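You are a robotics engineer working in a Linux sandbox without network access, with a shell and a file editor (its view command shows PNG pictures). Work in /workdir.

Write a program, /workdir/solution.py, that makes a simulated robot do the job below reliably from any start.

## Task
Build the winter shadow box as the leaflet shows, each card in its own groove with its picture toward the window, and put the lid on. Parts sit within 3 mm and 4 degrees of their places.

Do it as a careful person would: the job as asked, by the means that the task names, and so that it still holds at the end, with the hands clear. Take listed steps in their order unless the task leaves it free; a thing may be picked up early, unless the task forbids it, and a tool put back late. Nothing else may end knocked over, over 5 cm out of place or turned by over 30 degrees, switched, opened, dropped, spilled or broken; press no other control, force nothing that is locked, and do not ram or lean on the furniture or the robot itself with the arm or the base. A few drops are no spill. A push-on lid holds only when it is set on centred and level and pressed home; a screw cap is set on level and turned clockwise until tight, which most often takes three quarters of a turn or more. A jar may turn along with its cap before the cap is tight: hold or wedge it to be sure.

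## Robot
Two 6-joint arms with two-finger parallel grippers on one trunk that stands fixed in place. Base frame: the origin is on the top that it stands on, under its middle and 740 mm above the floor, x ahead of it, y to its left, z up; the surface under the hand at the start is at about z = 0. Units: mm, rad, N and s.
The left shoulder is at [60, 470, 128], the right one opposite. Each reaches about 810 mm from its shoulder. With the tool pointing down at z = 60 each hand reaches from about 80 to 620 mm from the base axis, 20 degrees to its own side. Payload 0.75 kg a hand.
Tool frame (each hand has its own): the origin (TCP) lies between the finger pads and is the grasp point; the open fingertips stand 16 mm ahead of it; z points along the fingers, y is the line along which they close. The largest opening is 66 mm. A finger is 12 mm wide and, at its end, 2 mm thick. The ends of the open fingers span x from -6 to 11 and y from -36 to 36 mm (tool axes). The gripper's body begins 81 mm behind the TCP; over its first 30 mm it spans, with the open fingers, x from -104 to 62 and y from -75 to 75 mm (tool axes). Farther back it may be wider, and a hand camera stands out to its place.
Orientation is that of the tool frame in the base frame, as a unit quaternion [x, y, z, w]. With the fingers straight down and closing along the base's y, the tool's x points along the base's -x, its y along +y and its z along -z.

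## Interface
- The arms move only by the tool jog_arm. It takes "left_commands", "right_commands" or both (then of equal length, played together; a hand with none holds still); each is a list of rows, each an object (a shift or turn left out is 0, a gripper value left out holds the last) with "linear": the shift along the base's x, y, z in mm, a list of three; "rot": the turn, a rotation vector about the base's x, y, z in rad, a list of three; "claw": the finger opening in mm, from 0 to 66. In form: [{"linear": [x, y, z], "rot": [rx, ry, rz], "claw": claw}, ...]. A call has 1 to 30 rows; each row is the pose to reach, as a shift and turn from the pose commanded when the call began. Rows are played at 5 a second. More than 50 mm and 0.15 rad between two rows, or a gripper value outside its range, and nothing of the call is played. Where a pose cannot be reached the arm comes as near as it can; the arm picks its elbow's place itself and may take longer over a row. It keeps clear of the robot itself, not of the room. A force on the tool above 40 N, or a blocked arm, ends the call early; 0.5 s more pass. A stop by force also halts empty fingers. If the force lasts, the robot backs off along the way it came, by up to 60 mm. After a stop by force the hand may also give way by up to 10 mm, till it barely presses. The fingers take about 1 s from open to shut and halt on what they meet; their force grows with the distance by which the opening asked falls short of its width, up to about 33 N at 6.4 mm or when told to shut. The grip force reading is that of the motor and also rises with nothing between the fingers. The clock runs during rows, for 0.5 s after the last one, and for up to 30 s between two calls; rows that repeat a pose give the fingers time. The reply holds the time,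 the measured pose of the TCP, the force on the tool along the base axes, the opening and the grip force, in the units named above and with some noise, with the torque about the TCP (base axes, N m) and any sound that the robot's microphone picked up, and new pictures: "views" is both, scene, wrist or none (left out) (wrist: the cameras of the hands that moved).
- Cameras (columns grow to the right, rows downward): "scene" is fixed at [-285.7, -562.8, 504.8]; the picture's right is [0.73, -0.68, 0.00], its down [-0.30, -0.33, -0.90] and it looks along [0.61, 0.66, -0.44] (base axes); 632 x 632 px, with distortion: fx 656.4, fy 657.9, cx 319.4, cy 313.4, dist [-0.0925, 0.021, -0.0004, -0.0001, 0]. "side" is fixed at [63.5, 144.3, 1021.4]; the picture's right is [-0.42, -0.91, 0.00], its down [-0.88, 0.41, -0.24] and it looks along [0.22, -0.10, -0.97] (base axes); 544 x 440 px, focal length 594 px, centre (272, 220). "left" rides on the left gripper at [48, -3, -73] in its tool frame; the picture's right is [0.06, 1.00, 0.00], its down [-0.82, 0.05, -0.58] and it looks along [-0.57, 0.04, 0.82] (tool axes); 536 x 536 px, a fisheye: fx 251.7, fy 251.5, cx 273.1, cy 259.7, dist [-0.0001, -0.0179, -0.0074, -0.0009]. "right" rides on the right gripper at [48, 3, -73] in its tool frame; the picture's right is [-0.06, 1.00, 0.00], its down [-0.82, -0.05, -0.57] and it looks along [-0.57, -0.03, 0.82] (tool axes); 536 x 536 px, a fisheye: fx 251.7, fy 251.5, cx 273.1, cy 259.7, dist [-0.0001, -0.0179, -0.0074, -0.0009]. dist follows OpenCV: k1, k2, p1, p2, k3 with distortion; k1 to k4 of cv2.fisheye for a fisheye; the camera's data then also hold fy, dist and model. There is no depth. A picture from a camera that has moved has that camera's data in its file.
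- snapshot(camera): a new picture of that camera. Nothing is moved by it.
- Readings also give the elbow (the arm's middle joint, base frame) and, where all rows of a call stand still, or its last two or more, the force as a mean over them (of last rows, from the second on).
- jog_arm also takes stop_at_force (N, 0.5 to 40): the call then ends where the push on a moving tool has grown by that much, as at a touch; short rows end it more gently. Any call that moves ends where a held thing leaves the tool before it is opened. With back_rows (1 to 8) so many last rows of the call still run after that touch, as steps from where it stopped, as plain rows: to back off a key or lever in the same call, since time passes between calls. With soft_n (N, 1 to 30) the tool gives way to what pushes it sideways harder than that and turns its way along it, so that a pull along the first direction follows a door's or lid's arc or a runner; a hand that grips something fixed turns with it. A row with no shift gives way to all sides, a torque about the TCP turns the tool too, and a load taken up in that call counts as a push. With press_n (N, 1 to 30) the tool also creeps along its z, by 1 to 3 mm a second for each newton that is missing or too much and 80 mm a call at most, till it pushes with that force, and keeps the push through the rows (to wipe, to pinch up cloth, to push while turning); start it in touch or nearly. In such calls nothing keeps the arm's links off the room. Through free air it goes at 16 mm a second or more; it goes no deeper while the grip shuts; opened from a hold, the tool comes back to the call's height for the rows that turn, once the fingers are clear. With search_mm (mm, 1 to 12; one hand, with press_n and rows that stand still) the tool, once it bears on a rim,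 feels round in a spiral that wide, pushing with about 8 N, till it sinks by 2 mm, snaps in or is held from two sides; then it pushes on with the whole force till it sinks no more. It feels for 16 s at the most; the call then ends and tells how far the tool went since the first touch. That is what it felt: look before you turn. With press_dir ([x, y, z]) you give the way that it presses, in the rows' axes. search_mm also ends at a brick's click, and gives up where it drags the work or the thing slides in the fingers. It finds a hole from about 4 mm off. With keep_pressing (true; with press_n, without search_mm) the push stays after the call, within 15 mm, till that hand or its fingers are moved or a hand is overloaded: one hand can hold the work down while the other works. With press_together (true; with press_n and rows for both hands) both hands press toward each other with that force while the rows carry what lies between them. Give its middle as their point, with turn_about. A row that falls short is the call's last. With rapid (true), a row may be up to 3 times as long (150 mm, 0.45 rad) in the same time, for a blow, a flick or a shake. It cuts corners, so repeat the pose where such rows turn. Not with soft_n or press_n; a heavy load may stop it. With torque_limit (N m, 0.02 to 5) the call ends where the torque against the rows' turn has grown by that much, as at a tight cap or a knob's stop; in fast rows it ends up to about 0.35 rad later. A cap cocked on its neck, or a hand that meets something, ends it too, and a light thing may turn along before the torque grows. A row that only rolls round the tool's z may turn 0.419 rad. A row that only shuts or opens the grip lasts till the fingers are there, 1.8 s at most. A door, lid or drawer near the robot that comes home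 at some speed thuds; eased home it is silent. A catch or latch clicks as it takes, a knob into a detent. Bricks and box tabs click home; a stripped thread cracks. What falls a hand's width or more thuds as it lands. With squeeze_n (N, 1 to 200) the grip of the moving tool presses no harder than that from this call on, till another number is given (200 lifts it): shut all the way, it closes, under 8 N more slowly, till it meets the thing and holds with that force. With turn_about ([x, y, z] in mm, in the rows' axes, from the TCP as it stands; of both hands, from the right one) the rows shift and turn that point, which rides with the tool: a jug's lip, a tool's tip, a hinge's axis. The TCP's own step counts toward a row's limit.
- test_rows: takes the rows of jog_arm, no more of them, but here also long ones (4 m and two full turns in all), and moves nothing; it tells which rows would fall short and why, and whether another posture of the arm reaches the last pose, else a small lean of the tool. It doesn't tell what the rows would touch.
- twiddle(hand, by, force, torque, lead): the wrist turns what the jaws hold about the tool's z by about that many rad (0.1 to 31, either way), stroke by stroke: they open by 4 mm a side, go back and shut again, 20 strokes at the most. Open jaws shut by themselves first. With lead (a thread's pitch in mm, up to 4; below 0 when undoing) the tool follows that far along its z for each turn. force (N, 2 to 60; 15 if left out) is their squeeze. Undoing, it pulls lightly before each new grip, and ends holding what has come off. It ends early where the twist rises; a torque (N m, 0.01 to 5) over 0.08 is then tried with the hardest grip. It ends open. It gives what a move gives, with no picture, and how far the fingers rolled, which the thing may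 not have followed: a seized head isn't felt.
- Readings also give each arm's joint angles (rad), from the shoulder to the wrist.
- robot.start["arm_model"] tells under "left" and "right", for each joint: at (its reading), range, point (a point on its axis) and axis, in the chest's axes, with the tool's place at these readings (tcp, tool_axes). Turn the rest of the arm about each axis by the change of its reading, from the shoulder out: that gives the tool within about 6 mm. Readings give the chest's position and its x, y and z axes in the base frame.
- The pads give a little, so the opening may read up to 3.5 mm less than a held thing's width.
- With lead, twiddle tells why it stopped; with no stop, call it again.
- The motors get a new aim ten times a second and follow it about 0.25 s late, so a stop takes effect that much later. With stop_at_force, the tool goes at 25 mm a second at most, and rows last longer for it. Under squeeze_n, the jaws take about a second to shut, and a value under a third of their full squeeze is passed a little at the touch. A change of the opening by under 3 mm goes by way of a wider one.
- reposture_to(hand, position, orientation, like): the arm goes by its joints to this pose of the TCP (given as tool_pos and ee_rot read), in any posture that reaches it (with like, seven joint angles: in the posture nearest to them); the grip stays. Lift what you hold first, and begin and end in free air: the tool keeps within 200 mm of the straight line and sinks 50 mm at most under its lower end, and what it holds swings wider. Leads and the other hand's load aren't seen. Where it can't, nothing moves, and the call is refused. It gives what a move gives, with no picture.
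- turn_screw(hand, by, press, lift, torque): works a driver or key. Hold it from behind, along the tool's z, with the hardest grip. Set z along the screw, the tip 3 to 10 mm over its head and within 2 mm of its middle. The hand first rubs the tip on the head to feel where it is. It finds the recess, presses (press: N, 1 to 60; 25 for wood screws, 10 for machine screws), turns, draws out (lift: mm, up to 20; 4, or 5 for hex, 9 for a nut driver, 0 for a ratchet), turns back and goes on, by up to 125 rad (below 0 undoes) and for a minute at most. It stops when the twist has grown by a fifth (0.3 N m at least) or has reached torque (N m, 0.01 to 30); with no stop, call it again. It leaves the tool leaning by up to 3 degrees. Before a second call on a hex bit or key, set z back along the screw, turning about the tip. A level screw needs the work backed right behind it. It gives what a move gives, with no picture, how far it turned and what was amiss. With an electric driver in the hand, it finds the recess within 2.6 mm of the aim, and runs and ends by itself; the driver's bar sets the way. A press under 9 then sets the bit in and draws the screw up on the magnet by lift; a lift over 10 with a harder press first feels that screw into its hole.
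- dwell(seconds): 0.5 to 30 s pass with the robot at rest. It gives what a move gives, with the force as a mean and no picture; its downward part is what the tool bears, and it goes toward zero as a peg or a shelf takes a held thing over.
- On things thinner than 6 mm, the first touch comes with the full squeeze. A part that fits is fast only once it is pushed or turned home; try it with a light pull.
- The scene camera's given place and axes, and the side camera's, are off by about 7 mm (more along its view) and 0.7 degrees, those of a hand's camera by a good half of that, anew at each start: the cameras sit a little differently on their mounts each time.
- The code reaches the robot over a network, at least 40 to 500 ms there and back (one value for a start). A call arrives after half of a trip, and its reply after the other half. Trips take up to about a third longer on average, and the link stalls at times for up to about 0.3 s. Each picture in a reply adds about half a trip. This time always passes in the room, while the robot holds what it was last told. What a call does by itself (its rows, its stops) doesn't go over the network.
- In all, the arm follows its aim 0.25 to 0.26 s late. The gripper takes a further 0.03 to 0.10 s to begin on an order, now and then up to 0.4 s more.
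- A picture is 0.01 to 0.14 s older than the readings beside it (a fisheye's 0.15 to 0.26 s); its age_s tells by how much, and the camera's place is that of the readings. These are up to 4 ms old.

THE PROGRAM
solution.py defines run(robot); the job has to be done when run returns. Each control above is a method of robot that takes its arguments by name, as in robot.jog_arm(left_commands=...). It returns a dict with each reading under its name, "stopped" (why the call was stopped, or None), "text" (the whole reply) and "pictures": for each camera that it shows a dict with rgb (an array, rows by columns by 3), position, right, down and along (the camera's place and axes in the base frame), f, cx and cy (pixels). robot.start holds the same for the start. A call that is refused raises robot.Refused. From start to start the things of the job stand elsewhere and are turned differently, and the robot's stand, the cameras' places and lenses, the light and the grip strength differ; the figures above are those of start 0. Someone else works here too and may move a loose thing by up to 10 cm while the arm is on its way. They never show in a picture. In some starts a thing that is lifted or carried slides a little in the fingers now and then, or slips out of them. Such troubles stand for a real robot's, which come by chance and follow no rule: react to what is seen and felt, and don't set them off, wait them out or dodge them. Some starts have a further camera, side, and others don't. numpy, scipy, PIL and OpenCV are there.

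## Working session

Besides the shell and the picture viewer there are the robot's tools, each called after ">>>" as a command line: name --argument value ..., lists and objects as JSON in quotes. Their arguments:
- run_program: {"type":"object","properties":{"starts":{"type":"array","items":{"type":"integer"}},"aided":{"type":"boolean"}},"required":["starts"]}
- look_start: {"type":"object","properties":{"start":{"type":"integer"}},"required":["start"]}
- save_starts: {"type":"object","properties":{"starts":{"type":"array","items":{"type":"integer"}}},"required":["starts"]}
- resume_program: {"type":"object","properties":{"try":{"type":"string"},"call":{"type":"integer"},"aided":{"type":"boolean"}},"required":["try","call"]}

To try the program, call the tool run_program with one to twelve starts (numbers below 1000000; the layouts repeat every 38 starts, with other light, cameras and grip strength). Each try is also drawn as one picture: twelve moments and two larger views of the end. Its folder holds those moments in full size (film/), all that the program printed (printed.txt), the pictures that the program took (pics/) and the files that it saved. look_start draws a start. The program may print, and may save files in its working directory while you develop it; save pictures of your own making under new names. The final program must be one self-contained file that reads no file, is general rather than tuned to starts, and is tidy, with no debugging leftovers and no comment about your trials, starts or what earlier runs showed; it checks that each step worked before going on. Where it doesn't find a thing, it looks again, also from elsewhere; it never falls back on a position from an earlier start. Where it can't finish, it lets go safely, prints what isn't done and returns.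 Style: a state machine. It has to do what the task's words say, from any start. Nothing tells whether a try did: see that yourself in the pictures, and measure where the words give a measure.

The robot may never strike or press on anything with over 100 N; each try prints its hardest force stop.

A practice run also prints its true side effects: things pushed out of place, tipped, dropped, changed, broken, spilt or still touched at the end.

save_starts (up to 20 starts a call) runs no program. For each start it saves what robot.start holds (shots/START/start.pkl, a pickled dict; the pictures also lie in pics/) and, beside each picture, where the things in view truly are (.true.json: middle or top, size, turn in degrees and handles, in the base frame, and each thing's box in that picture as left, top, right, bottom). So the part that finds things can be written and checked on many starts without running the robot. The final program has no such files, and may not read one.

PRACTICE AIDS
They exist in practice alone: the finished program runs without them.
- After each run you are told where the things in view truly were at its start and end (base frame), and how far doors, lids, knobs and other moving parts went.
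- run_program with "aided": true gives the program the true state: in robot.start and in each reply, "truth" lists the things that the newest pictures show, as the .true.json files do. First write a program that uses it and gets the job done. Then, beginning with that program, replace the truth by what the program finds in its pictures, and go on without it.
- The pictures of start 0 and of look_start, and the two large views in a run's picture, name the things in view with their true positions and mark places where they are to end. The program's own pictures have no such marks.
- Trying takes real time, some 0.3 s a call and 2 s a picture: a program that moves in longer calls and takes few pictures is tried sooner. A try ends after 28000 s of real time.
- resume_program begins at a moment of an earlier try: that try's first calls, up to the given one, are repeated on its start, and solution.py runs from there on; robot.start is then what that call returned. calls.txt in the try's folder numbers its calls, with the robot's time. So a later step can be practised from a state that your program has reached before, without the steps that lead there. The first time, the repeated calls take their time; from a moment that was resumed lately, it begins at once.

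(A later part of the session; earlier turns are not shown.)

```bash
cd /workdir; cat src/e_belief.py src/f_arm.py
```

```text
# ------------------------------------------------------------------ what is known about the room

class Thing:
    """A thing on the table. size is half its length, half its width and its height."""

    def __init__(self, name, shape, size, outlines):
        self.name, self.shape, self.size, self.outlines = name, shape, size, outlines
        self.modes = np.zeros(len(shape.mode_spread))
        self.pose = None

    def levels(self):
        """Sets of level edges by which the thing can be picked out from above."""
        sets = [[e for e in self.shape.edges if e.tag.startswith(tag)] for tag in self.outlines]
        return [edges for edges in sets if len(edges) >= 4]


def variances(mm, degrees):
    return np.diag(np.r_[np.broadcast_to(mm, 3), np.broadcast_to(degrees, 3) * DEG] ** 2)


class Belief:
    """One Kalman filter over the things' poses and the errors in the arms' readings.

    An arm's error has three parts: offsets of its joints, a fixed error of its hand, and
    a sway that changes as it moves.
    """

    SWAY = variances(0.6, 0.18)
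    ON_TABLE = variances((60, 60, 1.2), (0.6, 0.6, 25))
    FIT_FLOOR = variances(0.15, 0.06)

    def __init__(self):
        self.slots, self.errors = {}, {}
        self.covariance = np.zeros((0, 0))

    def enter(self, key, covariance):
        """Adds six unknowns, or forgets what was known about them."""
        if key not in self.slots:
            self.slots[key] = slice(len(self.covariance), len(self.covariance) + 6)
            self.covariance = np.pad(self.covariance, (0, 6))
        slot = self.slots[key]
        self.covariance[slot], self.covariance[:, slot] = 0, 0
        self.covariance[slot, slot] = covariance

    def enter_arm(self, side):
        offsets = np.diag(np.array([0.025, 0.02, 0.025, 0.045, 0.045, 0.045]) ** 2)
        for part, covariance in (("joints", offsets), ("hand", variances(1.5, 0.4)), ("sway", self.SWAY)):
            self.enter((side, part), covariance)
            self.errors[side, part] = np.zeros(6)

    def remember(self):
        poses = {key: key.pose for key in self.slots if key not in self.errors}
        return self.covariance.copy(), {key: value.copy() for key, value in self.errors.items()}, poses

    def recall(self, memory, doubted):
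        """Goes back to what was known before a wrong find."""
        covariance, self.errors, poses = memory
        self.covariance = np.pad(covariance, (0, len(self.covariance) - len(covariance)))
        for thing, T in poses.items():
            thing.pose = T
        doubted.pose = None

    def loosen(self, thing, mm, degrees):
        """Allows for the thing having slid on the table."""
        slot = self.slots[thing]
        self.covariance[slot, slot] += variances((mm, mm, 0.05 * mm), (0.1 * degrees, 0.1 * degrees, degrees))

    def turn_round(self, thing):
        """Swaps the front and the back of a thing that looks nearly alike from both."""
        signs = np.ones(len(self.covariance))
        signs[self.slots[thing]] = (-1, -1, 1, -1, -1, 1)
        self.covariance *= np.outer(signs, signs)
        thing.pose, thing.modes = thing.pose @ turn(np.pi * Z), -thing.modes[::-1]

    def arm_moved(self, side, travel):
        kept, slot = np.exp(-travel / 0.6), self.slots[side, "sway"]
        self.errors[side, "sway"] *= kept
        self.covariance[slot] *= kept
        self.covariance[:, slot] *= kept
        self.covariance[slot, slot] += (1 - kept ** 2) * self.SWAY

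    def offsets(self, side):
        """The joints' offsets, and the hand's pose on the model's tool."""
        return self.errors[side, "joints"], from_six(self.errors[side, "hand"] + self.errors[side, "sway"])

    def sensitivity(self, arm, T):
        """How a pose T, seen from the arm's camera, shifts and turns with each of the arm's errors."""
        H = np.zeros((6, len(self.covariance)))
        tool, J = arm.chain.jacobian(arm.q + self.errors[arm.side, "joints"])
        lever = -adjoint(inv(T) @ arm.tool())
        H[:, self.slots[arm.side, "joints"]] = lever @ np.kron(np.eye(2), tool[:3, :3].T) @ J
        H[:, self.slots[arm.side, "hand"]] = H[:, self.slots[arm.side, "sway"]] = lever
        return H

    def expect(self, arm, thing):
        """The thing's pose in the arm's camera frame, its sensitivity and its covariance."""
        H = self.sensitivity(arm, thing.pose)
        H[:, self.slots[thing]] = np.eye(6)
        return inv(arm.camera()) @ thing.pose, H, H @ self.covariance @ H.T + self.FIT_FLOOR

    def surprise(self, arm, thing, fit):
        T, _, S = self.expect(arm, thing)
        miss = to_six(inv(T) @ fit.pose)
        return miss @ np.linalg.solve(np.eye(6) + fit.information @ S, fit.information @ miss)

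    def place(self, arm, thing, fit):
        """Takes in a thing that was found anew."""
        seen = arm.camera() @ fit.pose
        thing.pose = standing(*seen[:2, 3], yaw_of(seen), -0.5)
        self.enter(thing, self.ON_TABLE)
        self.learn(arm, thing, fit)

    def learn(self, arm, thing, fit):
        done = np.zeros(len(self.covariance))
        for _ in range(3):
            T, H, S = self.expect(arm, thing)
            gain = self.covariance @ H.T @ np.linalg.solve(np.eye(6) + fit.information @ S, fit.information)
            step = gain @ (to_six(inv(T) @ fit.pose) + H @ done) - done
            done += step
            for key, slot in self.slots.items():
                if key in self.errors:
                    self.errors[key] += step[slot]
                elif key.pose is not None:
                    key.pose = key.pose @ from_six(step[slot])
        self.covariance -= gain @ H @ self.covariance
        self.covariance = (self.covariance + self.covariance.T) / 2
        thing.modes = fit.modes


# ------------------------------------------------------------------ the arms

class Trouble(Exception):
    """A step did not work out."""


class Stopped(Trouble):
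    """The robot ended a move early."""


class Arm:
    """Moves one hand to true poses. It leads each soft joint by its sag and its friction."""

    SAG = np.array([0, 22, 8.8, 29, 27, 0]) * 1e-3
    DRAG = np.array([2, 8, 5, 2.3, 2.8, 2.2]) * 1e-3
    JERK = 2e-3
    TEAMS = [[j for j in range(6) if n >> j & 1] for n in range(1, 64)]

    def __init__(self, robot, side, belief):
        self.robot, self.side, self.belief = robot, side, belief
        start = robot.start
        chest = pose(start["chest position"], np.array(start["chest axes"], float).T)
        self.chain = Chain(start["arm_model"][side], chest)
        belief.enter_arm(side)
        self.q = np.array(start[side + "_joint angles"])[JOINTS]
        self.read(start)
        self.command, self.aim = self.read_pose, self.q.copy()
        self.trim = np.zeros((2, 6))
        self.mount = inv(self.read_pose) @ Picture(start["pictures"][side]).read_pose
        self.load = None

    def read(self, reply):
        self.read_pose = pose(reply[self.side + "_tool_pos"], Rotation.from_quat(reply[self.side + "_ee_rot"]).as_matrix())
        coarse = np.array(reply[self.side + "_joint angles"])[JOINTS]
        fine = self.chain.inverse(self.read_pose, coarse)
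        q = coarse if fine is None else fine
        self.belief.arm_moved(self.side, np.linalg.norm(q - self.q))
        self.q, self.width = q, reply[self.side + "_width"]

    def wake(self):
        """Rises a little by a move to a given pose, after which the commanded pose is known."""
        goal = raised(self.read_pose, 25)
        reply = self.robot.reposture_to(hand=self.side, position=goal[:3, 3].tolist(),
                                        orientation=Rotation.from_matrix(goal[:3, :3]).as_quat().tolist())
        self.read(reply)
        self.command = self.read_pose if reply["stopped"] else goal
        self.aim = self.chain.inverse(self.command, self.q)

    def tool(self, q=None):
        offsets, hand = self.belief.offsets(self.side)
        return self.chain.forward((self.q if q is None else q) + offsets) @ hand

    def camera(self):
        return self.tool() @ self.mount

    def solve(self, T, seed=None):
        """Joint readings at which the hand truly is at T, or None."""
        offsets, hand = self.belief.offsets(self.side)
        q = self.chain.inverse(T @ inv(hand), None if seed is None else seed + offsets)
        return None if q is None else q - offsets

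    def room(self, T):
        q = self.solve(T)
        return -1.0 if q is None else self.chain.room(q)

    def snapshot(self):
        reply = self.robot.jog_arm(**{self.side + "_commands": [{"linear": [0, 0, 0]}]}, views="wrist")
        self.read(reply)
        return Picture(reply["pictures"][self.side])

    def picture(self):
        pic = self.snapshot()
        pic.leave_out([apply(inv(self.mount), corners) for corners in gripper_outlines(self.width)])
        return pic

    def play(self, aims, claw=None, **options):
        """Sends joint aims as rows; rows are put in between where two lie far apart."""
        poses, last = [], self.command
        for T in map(self.chain.forward, aims):
            step = gap(last, T)
            count = int(max(np.linalg.norm(step[:3]) / 45, np.linalg.norm(step[3:]) / 0.14)) + 1
            poses += [between(last, T, (k + 1) / count) for k in range(count)]
            last = T
        for first in range(0, len(poses), 30):
            part = poses[first:first + 30]
            rows = [{"linear": step[:3].tolist(), "rot": step[3:].tolist()} for step in (gap(self.command, T) for T in part)]
            for row in rows if claw is not None else ():
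                row["claw"] = float(claw)
            reply = self.robot.jog_arm(**{self.side + "_commands": rows}, **options)
            self.read(reply)
            if reply["stopped"]:
                self.command, self.aim = self.read_pose, self.q.copy()
                raise Stopped(reply["stopped"])
            self.command = part[-1]
        self.aim = np.array(aims[-1])

    def lead(self, q, heading):
        """How far the aims must lie beyond the joints while these turn the given ways."""
        burden = self.chain.burden(q)
        drag = self.DRAG + 0.01 * SHOULDER * np.abs(burden)
        return heading * drag - self.SAG * burden + np.where(heading, self.trim[(heading + 1) // 2, range(6)], self.trim.mean(0))

    def follow(self, path, claw=None, learn=True, **options):
        """Takes the joints through the readings in path; a joint that need not turn keeps its aim."""
        start, turning_point, heading, aims = self.q.copy(), self.q.copy(), np.zeros(6, int), []
        for q in path:
            moving = np.abs(q - turning_point) > 0.0005
            heading[moving], turning_point[moving] = np.sign(q - turning_point)[moving], q[moving]
            aims.append(np.where(heading, q, start) + self.lead(q, heading))
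        self.play(aims + [aims[-1]], claw, **options)
        if learn:
            short, stuck = path[-1] - self.q, np.abs(self.q - start) < 0.0008
            change = np.where(stuck, 0.5 * short + 0.001 * heading, 0.35 * short) * np.abs(heading)
            self.trim[(heading + 1) // 2, range(6)] += change
            self.trim = np.clip(self.trim, -0.012, 0.012)

    def line(self, goals, pace=12.0):
        """Joint readings along straight lines through the goals, pace mm a row."""
        path, last = [self.q], self.tool()
        for goal in goals:
            step = gap(last, goal)
            count = int(max(np.linalg.norm(step[:3]), 300 * np.linalg.norm(step[3:])) / pace) + 1
            for k in range(count):
                q = self.solve(between(last, goal, (k + 1) / count), path[-1])
                if q is None or self.chain.room(q) < 0:
                    raise Trouble(f"the {self.side} arm cannot reach")
                path.append(q)
            last = goal
        return path[1:]

    def go(self, *goals, pace=12.0, **options):
        self.follow(self.line(goals, pace), **options)

    def levers(self, frame):
        """Shift and turn of a frame that rides on the tool, in its own axes, per turn of each joint."""
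        tool, J = self.chain.jacobian(self.q + self.belief.offsets(self.side)[0])
        return adjoint(inv(self.tool() @ frame) @ pose(tool[:3, 3])) @ J

    def miss(self, goal, frame):
        """What is left to go until a frame that rides on the tool is at goal: mm and degrees in its axes."""
        return to_six(inv(self.tool() @ frame) @ goal) / [1, 1, 1, DEG, DEG, DEG]

    def nudge(self, miss, frame, tolerance, **options):
        """Makes up for a small miss with as few joints as will do, since each joint moves in jerks."""
        J = self.levers(frame) / np.array([1, 1, 1, DEG, DEG, DEG])[:, None] / np.array(tolerance)[:, None]
        wanted, choices = miss / tolerance, []
        for team in self.TEAMS:
            step = np.zeros(6)
            step[team] = np.linalg.solve(J[:, team].T @ J[:, team] + 1e3 * np.eye(len(team)), J[:, team].T @ wanted)
            left = np.maximum(np.abs(wanted - J @ step) - 0.4, 0)
            choices.append((20 * left @ left + ((self.JERK * J[:, team]) ** 2).sum(), step))
        step = min(choices, key=lambda choice: choice[0])[1]
        count = int(np.abs(step).max() / 0.008) + 2
        self.follow(np.linspace(self.q, self.q + step, count + 1)[1:], **options)

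    def settle(self, goal, frame, tolerance, tries=12):
        """Corrects until a frame that rides on the tool is within tolerance of goal."""
        for n in range(tries + 1):
            miss = self.miss(goal, frame)
            if (np.abs(miss) <= np.multiply(tolerance, 1 + 0.1 * max(n - 6, 0))).all():
                return True
            if n < tries:
                self.nudge(miss, frame, tolerance)
        return False

    def sink(self, depth, frame, pace=1.5, **options):
        """Lowers a frame that rides on the tool by the shoulder alone, which leaves its other places as they are."""
        rate = (self.tool() @ frame)[2, :3] @ self.levers(frame)[:3, 1]
        self.follow(np.linspace(self.q, self.q - SHOULDER * depth / rate, int(abs(depth) / pace) + 2)[1:], **options)

    def grip(self, opening, **options):
        self.play([self.aim] * 3, opening, **options)
```

```bash
cd /workdir; cat src/g_room.py src/h_cards.py src/z_dev.py tools/build.py
```

```text
# ------------------------------------------------------------------ finding things and keeping clear of them

HAND_BALLS = np.array(
    [(0, 0, 10, 7), (0, 0, -15, 16), (0, -30, -42, 20), (0, 30, -42, 20), (55, 0, -84, 30), (0, 0, -150, 50), (0, 0, -200, 45)]
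    + [(x, y, -96, 15) for x in (-89, -45, 0, 47) for y in (-60, 0, 60)], float)
POST = (pose(), ((-110, -45, 0), (45, 45, 600)))
GOOD_FIT, FAIR_FIT = 0.62, 0.5


def hand_axes(heading, tilt=0.0, lean=0.0):
    """Fingers down and tilted toward heading, the camera on the side away from it; lean is across that."""
    return turn(heading * Z) @ turn(-tilt * Y) @ turn(lean * X) @ turn(np.pi * Y)


def box_distance(points, frame, box):
    local, (low, high) = apply(inv(frame), points), np.array(box, float)
    outside = np.maximum(low - local, local - high)
    return np.linalg.norm(np.maximum(outside, 0), axis=1) + np.minimum(outside.max(1), 0)


class Room:
    """The two arms, and the things as far as they have been found."""

    def __init__(self, robot):
        self.belief = Belief()
        self.arms = {side: Arm(robot, side, self.belief) for side in ("left", "right")}
        self.case = Thing("case", case_shape(), (74, 53, RIM), ["rim"])
        self.racks = [Thing("rack", rack_shape([True] * 4), (*RACK[:2], 114), ["top", "block"]) for _ in range(2)]
        self.lid = Thing("lid", lid_shape(), (*LID[:2], KNOB[1]), ["plate"])
        self.things = [self.case, *self.racks, self.lid]

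    def other(self, arm):
        return self.arms["right" if arm.side == "left" else "left"]

    # ---- clearance

    def obstacles(self):
        found = [t for t in self.things if t.pose is not None]
        boxes = [POST, (pose(), ((-2000, -2000, -500), (2000, 2000, 0 if len(found) == len(self.things) else 150)))]
        boxes += [(t.pose, ((-t.size[0], -t.size[1], 0), t.size)) for t in found]
        far = max([400] + [apply(t.pose, [(s * t.size[0], u * t.size[1], 0) for s in (-1, 1) for u in (-1, 1)])[:, 0].max()
                           for t in found])
        return boxes + [(pose(), ((far + ahead, -2000, 0), (2000, 2000, high))) for ahead, high in ((40, 130), (85, 270))]

    def balls(self, arm, q):
        """Middles and radii of balls that cover the hand, its load and the forearm."""
        balls = HAND_BALLS.copy()
        balls[:4, 1] += np.array([0, 0, -0.5, 0.5]) * arm.width
        balls[:2, 3] += 0.15 * arm.width
        if arm.load is not None:
            balls = np.vstack([balls, np.c_[apply(arm.load.pose, arm.load.outline), np.ones(len(arm.load.outline))]])
        T = arm.tool(q)
        elbow = apply(arm.chain.links(q)[3], arm.chain.points[2])
        forearm = np.linspace(apply(T, (0, 0, -WRIST)), elbow, 5)[1:]
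        return np.vstack([apply(T, balls[:, :3]), forearm]), np.r_[balls[:, 3], [40] * 4]

    def clearance(self, arm, q, obstacles=None):
        points, radii = self.balls(arm, q)
        others, other_radii = self.balls(self.other(arm), self.other(arm).q)
        apart = (np.linalg.norm(points[:, None] - others, axis=2) - radii[:, None] - other_radii).min()
        return min(apart - 10, *((box_distance(points, *box) - radii).min() for box in obstacles or self.obstacles()))

    def route(self, arm, start, goal, depth=3):
        """Joint readings from start to goal, lifted over whatever is in the way."""
        obstacles = self.obstacles()
        count = int(np.abs((goal - start) * [16, 16, 14, 9, 9, 8]).max()) + 1
        path = np.linspace(start, goal, count + 1)
        clear = np.array([self.clearance(arm, q, obstacles) for q in path])
        wanted = np.minimum(np.interp(np.arange(count + 1), [0, 2, max(count - 2, 2.1), max(count, 2.2)],
                                      [clear[0] - 3, 18, 18, clear[-1] - 3]), 18)
        worst = (clear - wanted).argmin()
        if clear[worst] >= wanted[worst] or worst in (0, count):
            return list(path[1:])
        if depth == 0:
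            if clear[worst] < min(4, clear[0] - 3, clear[-1] - 3):
                raise Trouble(f"the {arm.side} arm has no free way")
            return list(path[1:])
        nudges = [(0, -a, b, 0, -c, 0) for a in (0.06, 0.15, 0.3) for b in (-0.1, 0, 0.1, 0.25) for c in (0, 0.2)]
        choices = [path[worst] + nudge for nudge in np.array(nudges) if arm.chain.room(path[worst] + nudge) > 0.03]
        via = max(choices or [path[worst]],
                  key=lambda q: min(self.clearance(arm, q, obstacles), 35) - 20 * np.linalg.norm(q - path[worst]))
        return self.route(arm, start, via, depth - 1) + self.route(arm, via, goal, depth - 1)

    def travel(self, arm, goal, claw=None):
        q = arm.solve(goal)
        if q is None or arm.chain.room(q) < 0:
            raise Trouble(f"the {arm.side} arm cannot reach")
        arm.follow(self.route(arm, arm.q, q), claw)

    def park(self, arm):
        out = 1 if arm.side == "left" else -1
        goal = pose((250, 500 * out, 330)) @ hand_axes(0, 10 * DEG)
        if np.linalg.norm(gap(arm.tool(), goal)[:3]) > 60:
            self.travel(arm, goal)

    def vantage(self, arm, point, distance, headings, tilts=(0, 12, 25, 40)):
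        """A free pose from which the arm's camera has point in the middle of its open view."""
        for tilt in tilts:
            for heading in headings:
                away = unit((point - arm.chain.shoulder) * [1, 1, 0])
                axes = turn(np.cross(away, Z) * tilt * DEG) @ hand_axes(heading)
                goal = pose(point - apply(axes, arm.mount[:3, 3] + [-0.08 * distance, 0, distance])) @ axes
                q = arm.solve(goal)
                if q is not None and arm.chain.room(q) > 0.1 and self.clearance(arm, q) > 25:
                    return goal
        return None

    # ---- looking

    def calibrate_hand(self, arm):
        """Finds where the camera sits on the hand, from the fingers in its picture."""
        fit = best_fit(arm.snapshot(), finger_shape(arm.width), inv(arm.mount), np.zeros(0),
                       spread(3, 0.3, about=arm.mount[:3, 3]))
        if fit.score > GOOD_FIT:
            arm.mount = inv(fit.pose)
        return fit.score > GOOD_FIT

    def blockers(self, arm, thing):
        """Boxes that may hide the thing from the arm's camera."""
        to_camera = inv(arm.camera())
        boxes = [(to_camera @ t.pose, t.shape.boxes) for t in self.things if t.pose is not None and t is not thing]
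        if arm.load is not None:
            boxes.append((inv(arm.mount) @ arm.load.pose, arm.load.boxes))
        return boxes

    def track(self, arm, pic, thing, slid=1.0):
        """Measures a thing that is expected within about slid mm of its last place."""
        expected, _, covariance = self.belief.expect(arm, thing)
        blockers = self.blockers(arm, thing)
        for mm in (slid, 6.0):
            loose = 2 * covariance + variances((mm, mm, 0.3), (0.1, 0.1, 0.4 * mm))
            fit = best_fit(pic, thing.shape, expected, thing.modes, np.linalg.inv(loose), blockers)
            if fit.score > FAIR_FIT:
                self.belief.loosen(thing, 0.1, 0.03)
                if self.belief.surprise(arm, thing, fit) > 25:
                    self.belief.loosen(thing, 3 * mm, mm)
                self.belief.learn(arm, thing, fit)
                return fit
        return None

    def search(self, arm, pic, thing, centre, radius):
        """The best fit of a thing anywhere within radius of centre, or None."""
        camera, fits = arm.camera(), []
        for level in thing.levels():
            pivot = pose((0, 0, level[0].a[2]))
            for _, place in sweep(pic, camera, level, centre, radius, np.arange(0, 180, 4) * DEG):
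                if any(t is not thing and t.pose is not None and np.linalg.norm(gap(t.pose, place)[:2]) < 90
                       for t in self.things):
                    continue
                H = adjoint(inv(pivot)) @ self.belief.sensitivity(arm, place)
                unsure = np.sqrt(np.diag(H @ self.belief.covariance @ H.T))
                tilt = np.hypot(unsure[3:5] / DEG, 0.8)
                information = spread((3, 3, np.hypot(unsure[2], 2)), (*tilt, 2), about=pivot[:3, 3])
                for half_turn in (0, np.pi) if thing is not self.lid else (0,):
                    start = inv(camera) @ place @ turn(half_turn * Z)
                    fits.append(best_fit(pic, thing.shape, start, 0 * thing.modes, information, self.blockers(arm, thing)))
        return max(fits, key=lambda fit: fit.score, default=None)

    def view(self, arm, thing, distance, headings=None, tilts=(0, 12, 25, 40), aside=(0, 0)):
        """Takes the arm's camera to where it sees the thing, and a picture from there."""
        point = apply(thing.pose, (*aside, 0.7 * thing.size[2]))
        now = yaw_of(arm.tool()) + np.pi
        if headings is None:
            headings = sorted(yaw_of(thing.pose) + np.pi / 2 * np.arange(4), key=lambda h: -np.cos(h - now))
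        for scale in (1, 1.25, 1.6):
            goal = self.vantage(arm, point, scale * distance, headings, tilts)
            if goal is not None:
                self.travel(arm, goal)
                return arm.picture()
        raise Trouble(f"the {arm.side} arm cannot get a view of the {thing.name}")

    def discover(self, arm, pic, thing, centre, radius):
        """Looks for a thing in the picture, and keeps the find only if a closer look bears it out."""
        fit = self.search(arm, pic, thing, centre, radius)
        if fit is None or not convincing(thing, fit):
            return False
        memory = self.belief.remember()
        self.belief.place(arm, thing, fit)
        try:
            if self.track(arm, self.view(arm, thing, 230), thing, 3.0):
                return True
        except Stopped:
            raise
        except Trouble:
            pass
        self.belief.recall(memory, thing)
        return False

    def scan(self, arm, spots, wanted):
        """Looks down at one spot after another until the wanted things are found."""
        for spot in spots:
            again = True
            while again and any(t.pose is None for t in wanted):
                out = -np.pi / 2 if arm.side == "left" else np.pi / 2
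                goal = self.vantage(arm, np.array([*spot, 60.0]), 340, (out, 0.6 * out, 0))
                if goal is None:
                    break
                self.travel(arm, goal)
                pic, q, again = arm.picture(), arm.q.copy(), False
                for thing in wanted:
                    if thing.pose is None and not again:
                        again = self.discover(arm, pic, thing, spot, 220)
                        if (arm.q != q).any():
                            break


def convincing(thing, fit):
    matched, shown = fit.support.get("knob", (0, 0))
    return fit.score > 0.56 and (thing.name != "lid" or matched > 0.5 * shown > 0)


# ------------------------------------------------------------------ cards and grips

Grip = namedtuple("Grip", "end tilt offset depth", defaults=(9.0,))
GRIPS = [Grip(end, tilt, offset) for tilt, offset in ((0, 32), (10, 25), (20, 20), (-10, 50), (20, 45), (30, 45))
         for end in (1, -1)]


def grip_pose(grip):
    """The tool in the card's frame: its camera at one end of the card, its body tilted toward that end."""
    axes = hand_axes(np.pi if grip.end > 0 else 0, grip.tilt * DEG)
    return pose((grip.end * grip.offset, 0, CARD_HEIGHT - grip.depth)) @ axes @ pose((-2.7, 0, -16))


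def dipped(card, end, degrees):
    """A card's pose, turned in its plane about the lower corner at one end so that the other corner rises."""
    return card @ about((end * CARD_HALF, 0, 0), end * degrees * DEG * Y)


class Load:
    """What a hand holds, and its pose in the tool frame."""

    def __init__(self, T, boxes):
        self.pose, self.boxes = T, np.array(boxes, float).reshape(-1, 2, 3)
        low, high = self.boxes[0]
        self.outline = np.array(np.meshgrid(*(np.linspace(a, b, int((b - a) / 40) + 2) for a, b in zip(low, high)))).reshape(3, -1).T


CARD_BOX = ((-CARD_HALF, -1, 0), (CARD_HALF, 1, CARD_HEIGHT))


# ---- development only
import pickle, time, traceback
np.set_printoptions(suppress=True, precision=2, linewidth=200)
LOG = []
shout = print
TRACE = open('trace.txt', 'w')
def print(*a): shout(*a, file=TRACE, flush=True)
def dev_shape(sh): return dict(points=sh.points, along=sh.along, bright=sh.bright, tags=sh.tags, index=sh.index, modes=sh.modes, boxes=sh.boxes, mode_spread=sh.mode_spread, facing=sh.facing)
ARMS = {}
_init = Arm.__init__
def init(self, robot, side, belief): _init(self, robot, side, belief); ARMS[side] = self
Arm.__init__ = init
_snap = Arm.snapshot
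def snap(self):
    reply = self.robot.jog_arm(**{self.side + "_commands": [{"linear": [0, 0, 0]}]}, views="wrist"); self.read(reply)
    d = reply["pictures"][self.side]; pic = Picture(d); pic.n = len([l for l in LOG if l['kind'] == 'pic'])
    LOG.append(dict(kind='pic', n=pic.n, side=self.side, t=reply['t'], q=self.q.copy(), width=self.width, mount=self.mount, tool=self.tool(),
                    data={k: v for k, v in d.items() if k != 'rgb'}, png=cv2.imencode('.png', pic.rgb)[1], truth=reply.get('truth'),
                    load=None if self.load is None else self.load.pose, tools={k: (a.tool(), a.width) for k, a in ARMS.items()}))
    return pic
Arm.snapshot = snap
_best = best_fit
def best_fit(pic, shape, start, modes, information, blockers=()):
    f = _best(pic, shape, start, modes, information, blockers); pic.last = (shape, start, modes, information, blockers); return f
_learn = Belief.learn
def learn(self, arm, thing, fit):
    T = self.expect(arm, thing)[0]; before = thing.pose; sur = self.surprise(arm, thing, fit)
    _learn(self, arm, thing, fit)
    n = len([l for l in LOG if l['kind'] == 'pic']) - 1
    top = pose((0, 0, thing.size[2]))
    print(f'  pic{n} {arm.side[0]} {thing.name} {fit.score:.2f} miss', to_six(inv(T @ top) @ fit.pose @ top) * [1, 1, 1, 57, 57, 57], f'sur {sur:.0f} at', thing.pose[:3, 3].round(1), round(yaw_of(thing.pose) / DEG, 1), fit.modes.round(1) if len(fit.modes) else '')
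    LOG.append(dict(kind='fit', n=n, name=thing.name, fit=tuple(fit), expected=T, shape=dev_shape(thing.shape), pose=thing.pose))
Belief.learn = learn
_play = Arm.play
def play(self, aims, claw=None, **o):
    q0 = self.q.copy()
    try: _play(self, aims, claw, **o)
    finally: LOG.append(dict(kind='move', side=self.side, q0=q0, q=self.q.copy(), aim=np.array(aims[-1]), rows=len(aims), width=self.width, tool=self.tool(), command=self.command, read=self.read_pose))
Arm.play = play
def run(robot):
    t0 = time.process_time()
    try: (experiment if 'experiment' in globals() else job_run)(robot)
    except Exception: print(traceback.format_exc()); shout(traceback.format_exc()[-160:])
    pickle.dump(LOG, open('log.pkl', 'wb'))
    shout('cpu', round(time.process_time() - t0), 'pics', sum(l['kind'] == 'pic' for l in LOG), 'moves', sum(l['kind'] == 'move' for l in LOG))
import sys,glob
s=''.join(open(f).read() for f in sorted(glob.glob('/workdir/src/[a-y]_*.py')))
if len(sys.argv)>1:
    s=s.replace('\ndef run(robot):','\ndef job_run(robot):')+open('/workdir/src/z_dev.py').read()
    if sys.argv[1]!='dev': s+='\n\n'+open(sys.argv[1]).read()
compile(s,'solution.py','exec'); open('/workdir/solution.py','w').write(s); print(s.count('\n'),'lines')
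```

```bash
cd /workdir; cat exp/pick.py exp/lid.py tools/hand1.py tools/dev.py tools/lv.py tools/g5.py
```

```text
def survey(room):
    L, R = room.arms['left'], room.arms['right']
    for a in (L, R): print(room.calibrate_hand(a))
    room.park(R)
    room.scan(L, [(280, 180), (280, 360), (280, 0), (170, 200), (400, 200), (170, 0), (400, 0)], [room.case, *room.racks])
    y = yaw_of(room.case.pose); votes = 0
    for s in (1, -1):
        pic = room.view(L, room.case, 200, [y, y + np.pi], aside=(0, 110 * s))
        f = room.track(L, pic, room.case)
        if f: votes += evidence(f.support) - evidence(assess(pic, room.case.shape, f.pose @ turn(np.pi * Z), f.modes, room.blockers(L, room.case)))
    print('votes', votes)
    if votes < 0: room.belief.turn_round(room.case)
    for r in room.racks:
        if np.sin(yaw_of(r.pose)) > 0: room.belief.turn_round(r)
        y = yaw_of(r.pose)
        room.track(L, room.view(L, r, 170, [y, y + np.pi], aside=(0, -125)), r)
    room.park(L)
    room.scan(R, [(280, -190), (280, -60), (170, -200), (400, -200)], [room.lid])
    room.park(R)
    room.racks.sort(key=lambda r: -r.pose[1, 3])
    for r in room.racks: r.stocked = [True] * 4

def staging(arm, card, grip):
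    for a in (4, 15, 25):
        T = dipped(card, grip.end, a) @ grip_pose(grip)
        if arm.room(T) > 0.1: return T

def miss(arm, goal, point=(0, 0, 0)):
    return to_six(inv(goal @ pose(point)) @ arm.tool() @ pose(point)) * [1, 1, 1, 57, 57, 57]

def experiment(robot):
    room = Room(robot); survey(room); case = room.case
    places = dict(zip('mountain arch village foil snowman sky tree forest'.split(), [(r, k) for r in room.racks for k in range(4)]))
    for n, name in enumerate('foil sky mountain forest village snowman tree arch'.split()):
        rack, k = places[name]
        slot = lambda: rack.pose @ pose((0, SLOTS[k], SLOT_FLOOR))
        seat = lambda: case.pose @ pose((0, GROOVES[n], FLOOR))
        plans = [(arm, g) for g in GRIPS for arm in room.arms.values()
                 if min(arm.room(T @ grip_pose(g)) for T in (slot(), raised(slot(), 35), seat(), dipped(raised(seat(), 120), g.end, 4))) > 0.1
                 and staging(arm, raised(slot(), 145), g) is not None and staging(arm, raised(seat(), 135), g) is not None]
        if not plans: print(name, 'no plan'); continue
        arm, g = plans[0]; G = grip_pose(g); e = g.end
        print(name, arm.side, g)
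        room.park(room.other(arm))
        room.travel(arm, raised(slot(), 35) @ G, claw=18)
        print(' hover', miss(arm, raised(slot(), 35) @ G))
        room.track(arm, arm.picture(), rack)
        arm.go(raised(slot(), 18) @ G)
        print(' low', miss(arm, raised(slot(), 18) @ G))
        room.track(arm, arm.picture(), rack)
        goal = slot() @ pose((0, 0.5 * rack.modes[k], 0)) @ G
        arm.go(goal, pace=6); print(' at', miss(arm, goal))
        print(' ', arm.settle(goal, (2, 1, 1.2), (1, 1, 1)), miss(arm, goal))
        arm.grip(0); print(' width', arm.width, miss(arm, goal))
        arm.load = Load(inv(arm.tool()) @ slot(), CARD_BOX)
        rack.stocked[k] = False; rack.shape = rack_shape(rack.stocked)
        arm.picture()
        T = arm.tool()
        arm.go(raised(T, 20), pace=5, learn=False)
        arm.load.pose = inv(G)
        arm.go(staging(arm, raised(slot(), 145), g))
        arm.picture()
        room.travel(arm, staging(arm, raised(seat(), 135), g))
        over = lambda h, inside=2.5, a=4: dipped(seat() @ pose((-e * inside, 0, h)), e, a) @ G
        arm.go(over(125)); room.track(arm, arm.picture(), case)
        corner = apply(inv(G), (e * 65, 0, 0))
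        for i in range(3):
            arm.go(over(118), pace=4); print(' over', miss(arm, over(118), corner))
        room.track(arm, arm.picture(), case)
        arm.go(over(118), pace=4); print(' over', miss(arm, over(118), corner))
        arm.go(over(109), over(101, -0.5), over(75, 0, 2), over(47, 0, 1), over(14, 0, 0), pace=4, learn=False); print(' in', miss(arm, over(14, 0, 0), corner))
        arm.picture()
        arm.grip(4); arm.load = None
        arm.go(raised(arm.tool(), 40), pace=6)
        case.shape = case_shape(n + 1)
        room.track(arm, arm.picture(), case)
def experiment(robot):
    room = Room(robot); L, R = room.arms['left'], room.arms['right']
    for a in (L, R): a.wake(); print(room.calibrate_hand(a))
    room.park(R)
    room.scan(L, [(280, 180), (280, 360), (280, 0), (170, 200), (400, 200), (170, 0), (400, 0)], [room.case, *room.racks])
    room.park(L)
    room.scan(R, [(280, -190), (280, -60), (170, -200), (400, -200)], [room.lid])
    lid = room.lid
    G = min((pose((0, 0, 17)) @ hand_axes(h * np.pi / 2) @ pose((-2.7, 0, -16)) for h in range(4)), key=lambda G: -R.room(lid.pose @ G))
    room.travel(R, raised(lid.pose, 60) @ G, claw=42); room.track(R, R.picture(), lid)
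    R.go(raised(lid.pose, 25) @ G); room.track(R, R.picture(), lid)
    R.go(lid.pose @ G, pace=6); R.settle(lid.pose, inv(G), (1, 1, 1, 1, 1, 1)); R.picture()
    R.grip(0); print('width', R.width); R.load = Load(inv(G), ((-74, -53, 0), (74, 53, 14))); R.picture()
    R.go(raised(R.tool(), 60)); R.picture()
    R.go(raised(R.tool(), 130))
    room.travel(R, pose((280, -40, 270)) @ hand_axes(np.pi / 2, 75 * DEG)); R.picture()
    for p, h, t in (((300, 130, 260), -np.pi / 2, 85), ((330, 110, 340), -np.pi / 2, 55), ((210, 90, 250), -np.pi / 2 + .6, 85)):
        room.travel(L, pose(p) @ hand_axes(h, t * DEG)); L.picture()
    room.park(L)
    room.travel(R, pose((330, -100, 300)) @ hand_axes(0, 0 * DEG)); R.picture()
    for p, h, t in (((330, 60, 260), -np.pi / 2, 85), ((330, 60, 380), -np.pi / 2, 85)):
        room.travel(L, pose(p) @ hand_axes(h, t * DEG)); L.picture()
    room.travel(R, pose((330, -100, 300)) @ hand_axes(np.pi / 2, 0 * DEG)); L.picture()
    room.travel(L, pose((330, 60, 260)) @ hand_axes(-np.pi / 2, 85 * DEG)); L.picture()
    room.park(L)
    room.travel(R, raised(lid.pose, 150) @ G); R.go(raised(lid.pose, 10) @ G); R.go(raised(lid.pose, -1) @ G, pace=3); R.grip(42); R.load = None; R.go(raised(R.tool(), 80))
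PAD = np.array([2.7, 0, 12.0])

def card_shape(end):
    """What a camera near the card's plane, beyond one end, sees of it."""
    x, top = end * CARD_HALF, CARD_HEIGHT
    edges = [Edge((-x, s, top), (x, s, top), None, "top") for s in (-1, 1)]
    edges += [Edge((x, s, 0), (x, s, top), None, "side") for s in (-1, 1)]
    return Shape(edges, spacing=1.5)

def strip_evidence(pic, mount, held, end, moves):
    """For each move of a card in its plane (along x, along z, turn), how well the picture shows its thin edge there."""
    corners = apply(held, [(end * CARD_HALF, 0, 0), (end * CARD_HALF, 0, CARD_HEIGHT), (-end * CARD_HALF, 0, CARD_HEIGHT)])
    flat = lambda p: p[..., 2] + 1j * p[..., 0]
    eye = flat(mount[:3, 3])
    foot, near, far = (((flat(corners) - flat(PAD))[:, None] * np.exp(1j * moves[:, 2]) + flat(PAD) + moves[:, 1] + 1j * moves[:, 0]) - eye)[..., None]
    pixel = 1 / pic.focal[0]
    angle = np.angle(flat(corners) - eye)
    total = 0
    for a, b, first, count, way in ((near, foot, None, 50, 1), (far, near, angle[1] - 40 * pixel, 70, 1), (near, far, angle[2] + 42 * pixel, 75, -1)):
        if first is None: 
            first = np.angle(near) + pixel; count = int((angle[0]-angle[1])/pixel) + 35
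        rays = np.exp(1j * (first + way * pixel * np.arange(count))) * np.ones((len(moves), 1))
        hit = eye + rays * np.clip((a.conj() * b).imag / (rays.conj() * (b - a)).imag, 50, 260)
        cover = np.clip(way * (np.angle(b) - np.angle(rays)) / pixel + 0.5, 0, 1)
        normal = held[:3, 1]
        y = held[1, 3] - ((hit.imag - held[0, 3]) * normal[0] + (hit.real - held[2, 3]) * normal[2]) / normal[1]
        aside = 1 + 2.2 * pixel * np.abs(hit - eye)
        uv = [pic.project(apply(inv(mount), np.dstack([hit.imag, y + s * aside, hit.real]))) for s in (0, -1, 1)]
        mid, left, right = (pic.sample(pic.log, u) for u in uv)
        free = pic.inside(pic.free, uv[0])
        back = (left + right) / 2
        bleed = (2 * ndtr(-1 / (1.15 * pixel * np.abs(hit - eye))))[..., None]
        own = (mid - bleed * back) / (1 - bleed)
        lead = (cover * free * (np.arange(count) >= 1) * np.exp(-np.arange(count) / (3 if b is foot else 10)))[..., None] + 1e-9
        colour = (own * lead).sum(1, keepdims=True) / lead.sum(1, keepdims=True)
        size = lambda d: np.sqrt(0.35 * d.mean(-1) ** 2 + 3 * d.var(-1))
        off = size(mid - (1 - bleed) * colour - bleed * back)
        contrast = np.minimum(np.minimum(size(mid - back), np.maximum(size(mid-left), size(mid-right))), 0.16)
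        total = total + (np.clip((contrast - off) / 0.05, -1, 1) * cover * free).sum(1)
    return total
import sys,pickle,glob,json,time
import numpy as np
from PIL import Image
np.set_printoptions(suppress=True,precision=2,linewidth=220)
for f in sorted(glob.glob('/workdir/src/[a-y]_*.py')): exec(compile(open(f).read(),f,'exec'))
from mont import mont
def overlay(pic,items,sc=2,img=None,mask=None):
    if img is None: img=cv2.resize(pic.rgb,None,fx=sc,fy=sc,interpolation=cv2.INTER_CUBIC)
    for shape,T,modes,*c in items:
        v=sight(pic,shape,T,np.zeros(len(shape.mode_spread)) if modes is None else modes)
        for u in (v.uv+.5)*sc-.5: cv2.circle(img,tuple(np.round(u*16).astype(int)),10 if sc>1 else 4,c[0] if c else (0,255,0),-1,cv2.LINE_AA,4)
    return img
def save(ims,cols,name='a'): Image.fromarray(mont(ims,cols)).save(f'/workdir/v/{name}.png')
def label(i,t): cv2.putText(i,str(t),(5,22),0,0.6,(255,0,0),2); return i
def shot(s): return pickle.load(open(f'/workdir/shots/{s}/start.pkl','rb'))
def layout(s):
    th={}
    for f in glob.glob(f'/workdir/shots/{s}/pics/*.true.json'):
        for t in json.load(open(f))['things']: th[t['name']]=t
    return th
def tpose(t): return standing(*t['centre'][:2],t['yaw']*DEG)
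def sup(f): return ' '.join(f'{k}:{a:.0f}/{b:.0f}' for k,(a,b) in sorted(f.support.items()))
class Log:
    def __init__(s,d):
        s.L=pickle.load(open(glob.glob(f'/workdir/runs/{d}/log.pkl')[0],'rb')); s.pics={l['n']:l for l in s.L if l['kind']=='pic'}
    def pic(s,n,mask=True):
        l=s.pics[n]; p=Picture(dict(l['data'],rgb=cv2.imdecode(l['png'],1)))
        if mask: p.leave_out([apply(inv(l['mount']),c) for c in gripper_outlines(l['width'])])
        return p
    def fits(s,n): return [l for l in s.L if l['kind']=='fit' and l['n']==n]
def mkshape(d):
    sh=Shape.__new__(Shape); sh.facing=0*d['points']; sh.__dict__.update(d); return sh
"""lv.py cols scale crop run:n,n,n ...   (crop x0,y0,x1,y1 or -; n- = no overlay)"""
from dev import *
cols,sc=int(sys.argv[1]),float(sys.argv[2]); crop=[0,0,536,536] if sys.argv[3]=='-' else list(map(int,sys.argv[3].split(',')))
ims=[]
for a in sys.argv[4:]:
    d,ns=a.split(':'); g=Log(d)
    for n in ns.split(','):
        raw=n.endswith('-'); n=int(n.rstrip('-')); p=g.pic(n); F=[] if raw else g.fits(n)
        im=overlay(p,[(mkshape(f['shape']),f['fit'][0],f['fit'][1],(0,255,0) if i%2==0 else (255,0,255)) for i,f in enumerate(F)],sc=sc)
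        c=[int(v*sc) for v in crop]
        ims.append(label(np.ascontiguousarray(im[c[1]:c[3],c[0]:c[2]]),f'{d[4:]} {n} '+' '.join('%.2f'%f['fit'][2] for f in F)))
save(ims,cols)
from dev import *
st=shot(0); C={h:Chain(st['arm_model'][h],pose((0,0,128))) for h in('left','right')}
def room(h,T):
    q=C[h].inverse(T); return -1 if q is None else C[h].room(q)
def staged(h,card,G,e): return max(room(h,dipped(card,e,a)@G) for a in(4,15,25))
ORDER='foil sky mountain forest village snowman tree arch'.split()
OPT=[(0,32),(10,25),(20,20),(-10,50),(20,45),(30,45),(35,20),(45,30),(55,30)]
M=.07
for s in range(38):
    th=layout(s); W=tpose(th['shadow box case']); out=[]
    for k,n in enumerate(ORDER):
        c=th[n+' card']; A=raised(tpose(c),8); B=W@pose((0,GROOVES[k],22)); res=None
        put={};pick={}
        for t,o in OPT:
            for h in C:
                for e in(1,-1):
                    G=grip_pose(Grip(e,t,o)); key=(h,e,t,o)
                    put[key]=min(room(h,B@G),room(h,dipped(raised(B,120),e,4)@G),staged(h,raised(B,132),G,e))
                    pick[key]=min(room(h,A@G),room(h,raised(A,25)@G),staged(h,raised(A,135),G,e))
            ok=[k_ for k_ in put if min(put[k_],pick[k_])>M]
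            if ok: break
        if ok: res='%s%+d/%d/%d'%(ok[0][0][0],*ok[0][1:])
        else:
            f=lambda D:' '.join(sorted({'%s%+d'%(k_[0][0],k_[1]) for k_ in D if D[k_]>M}))
            res=f'HO[{f(pick)} > {f(put)}]'
        out.append(res)
    if any(o[0]=='H' or int(o.split('/')[1])>30 for o in out): print(s,th['shadow box case']['centre'][:2],th['shadow box case']['yaw'],th['forest card']['centre'][:2],th['forest card']['yaw'],' '.join(f'{n[:3]}:{o}' for n,o in zip(ORDER,out) if o[0]=='H' or o.split('/')[1]!='0'))
```

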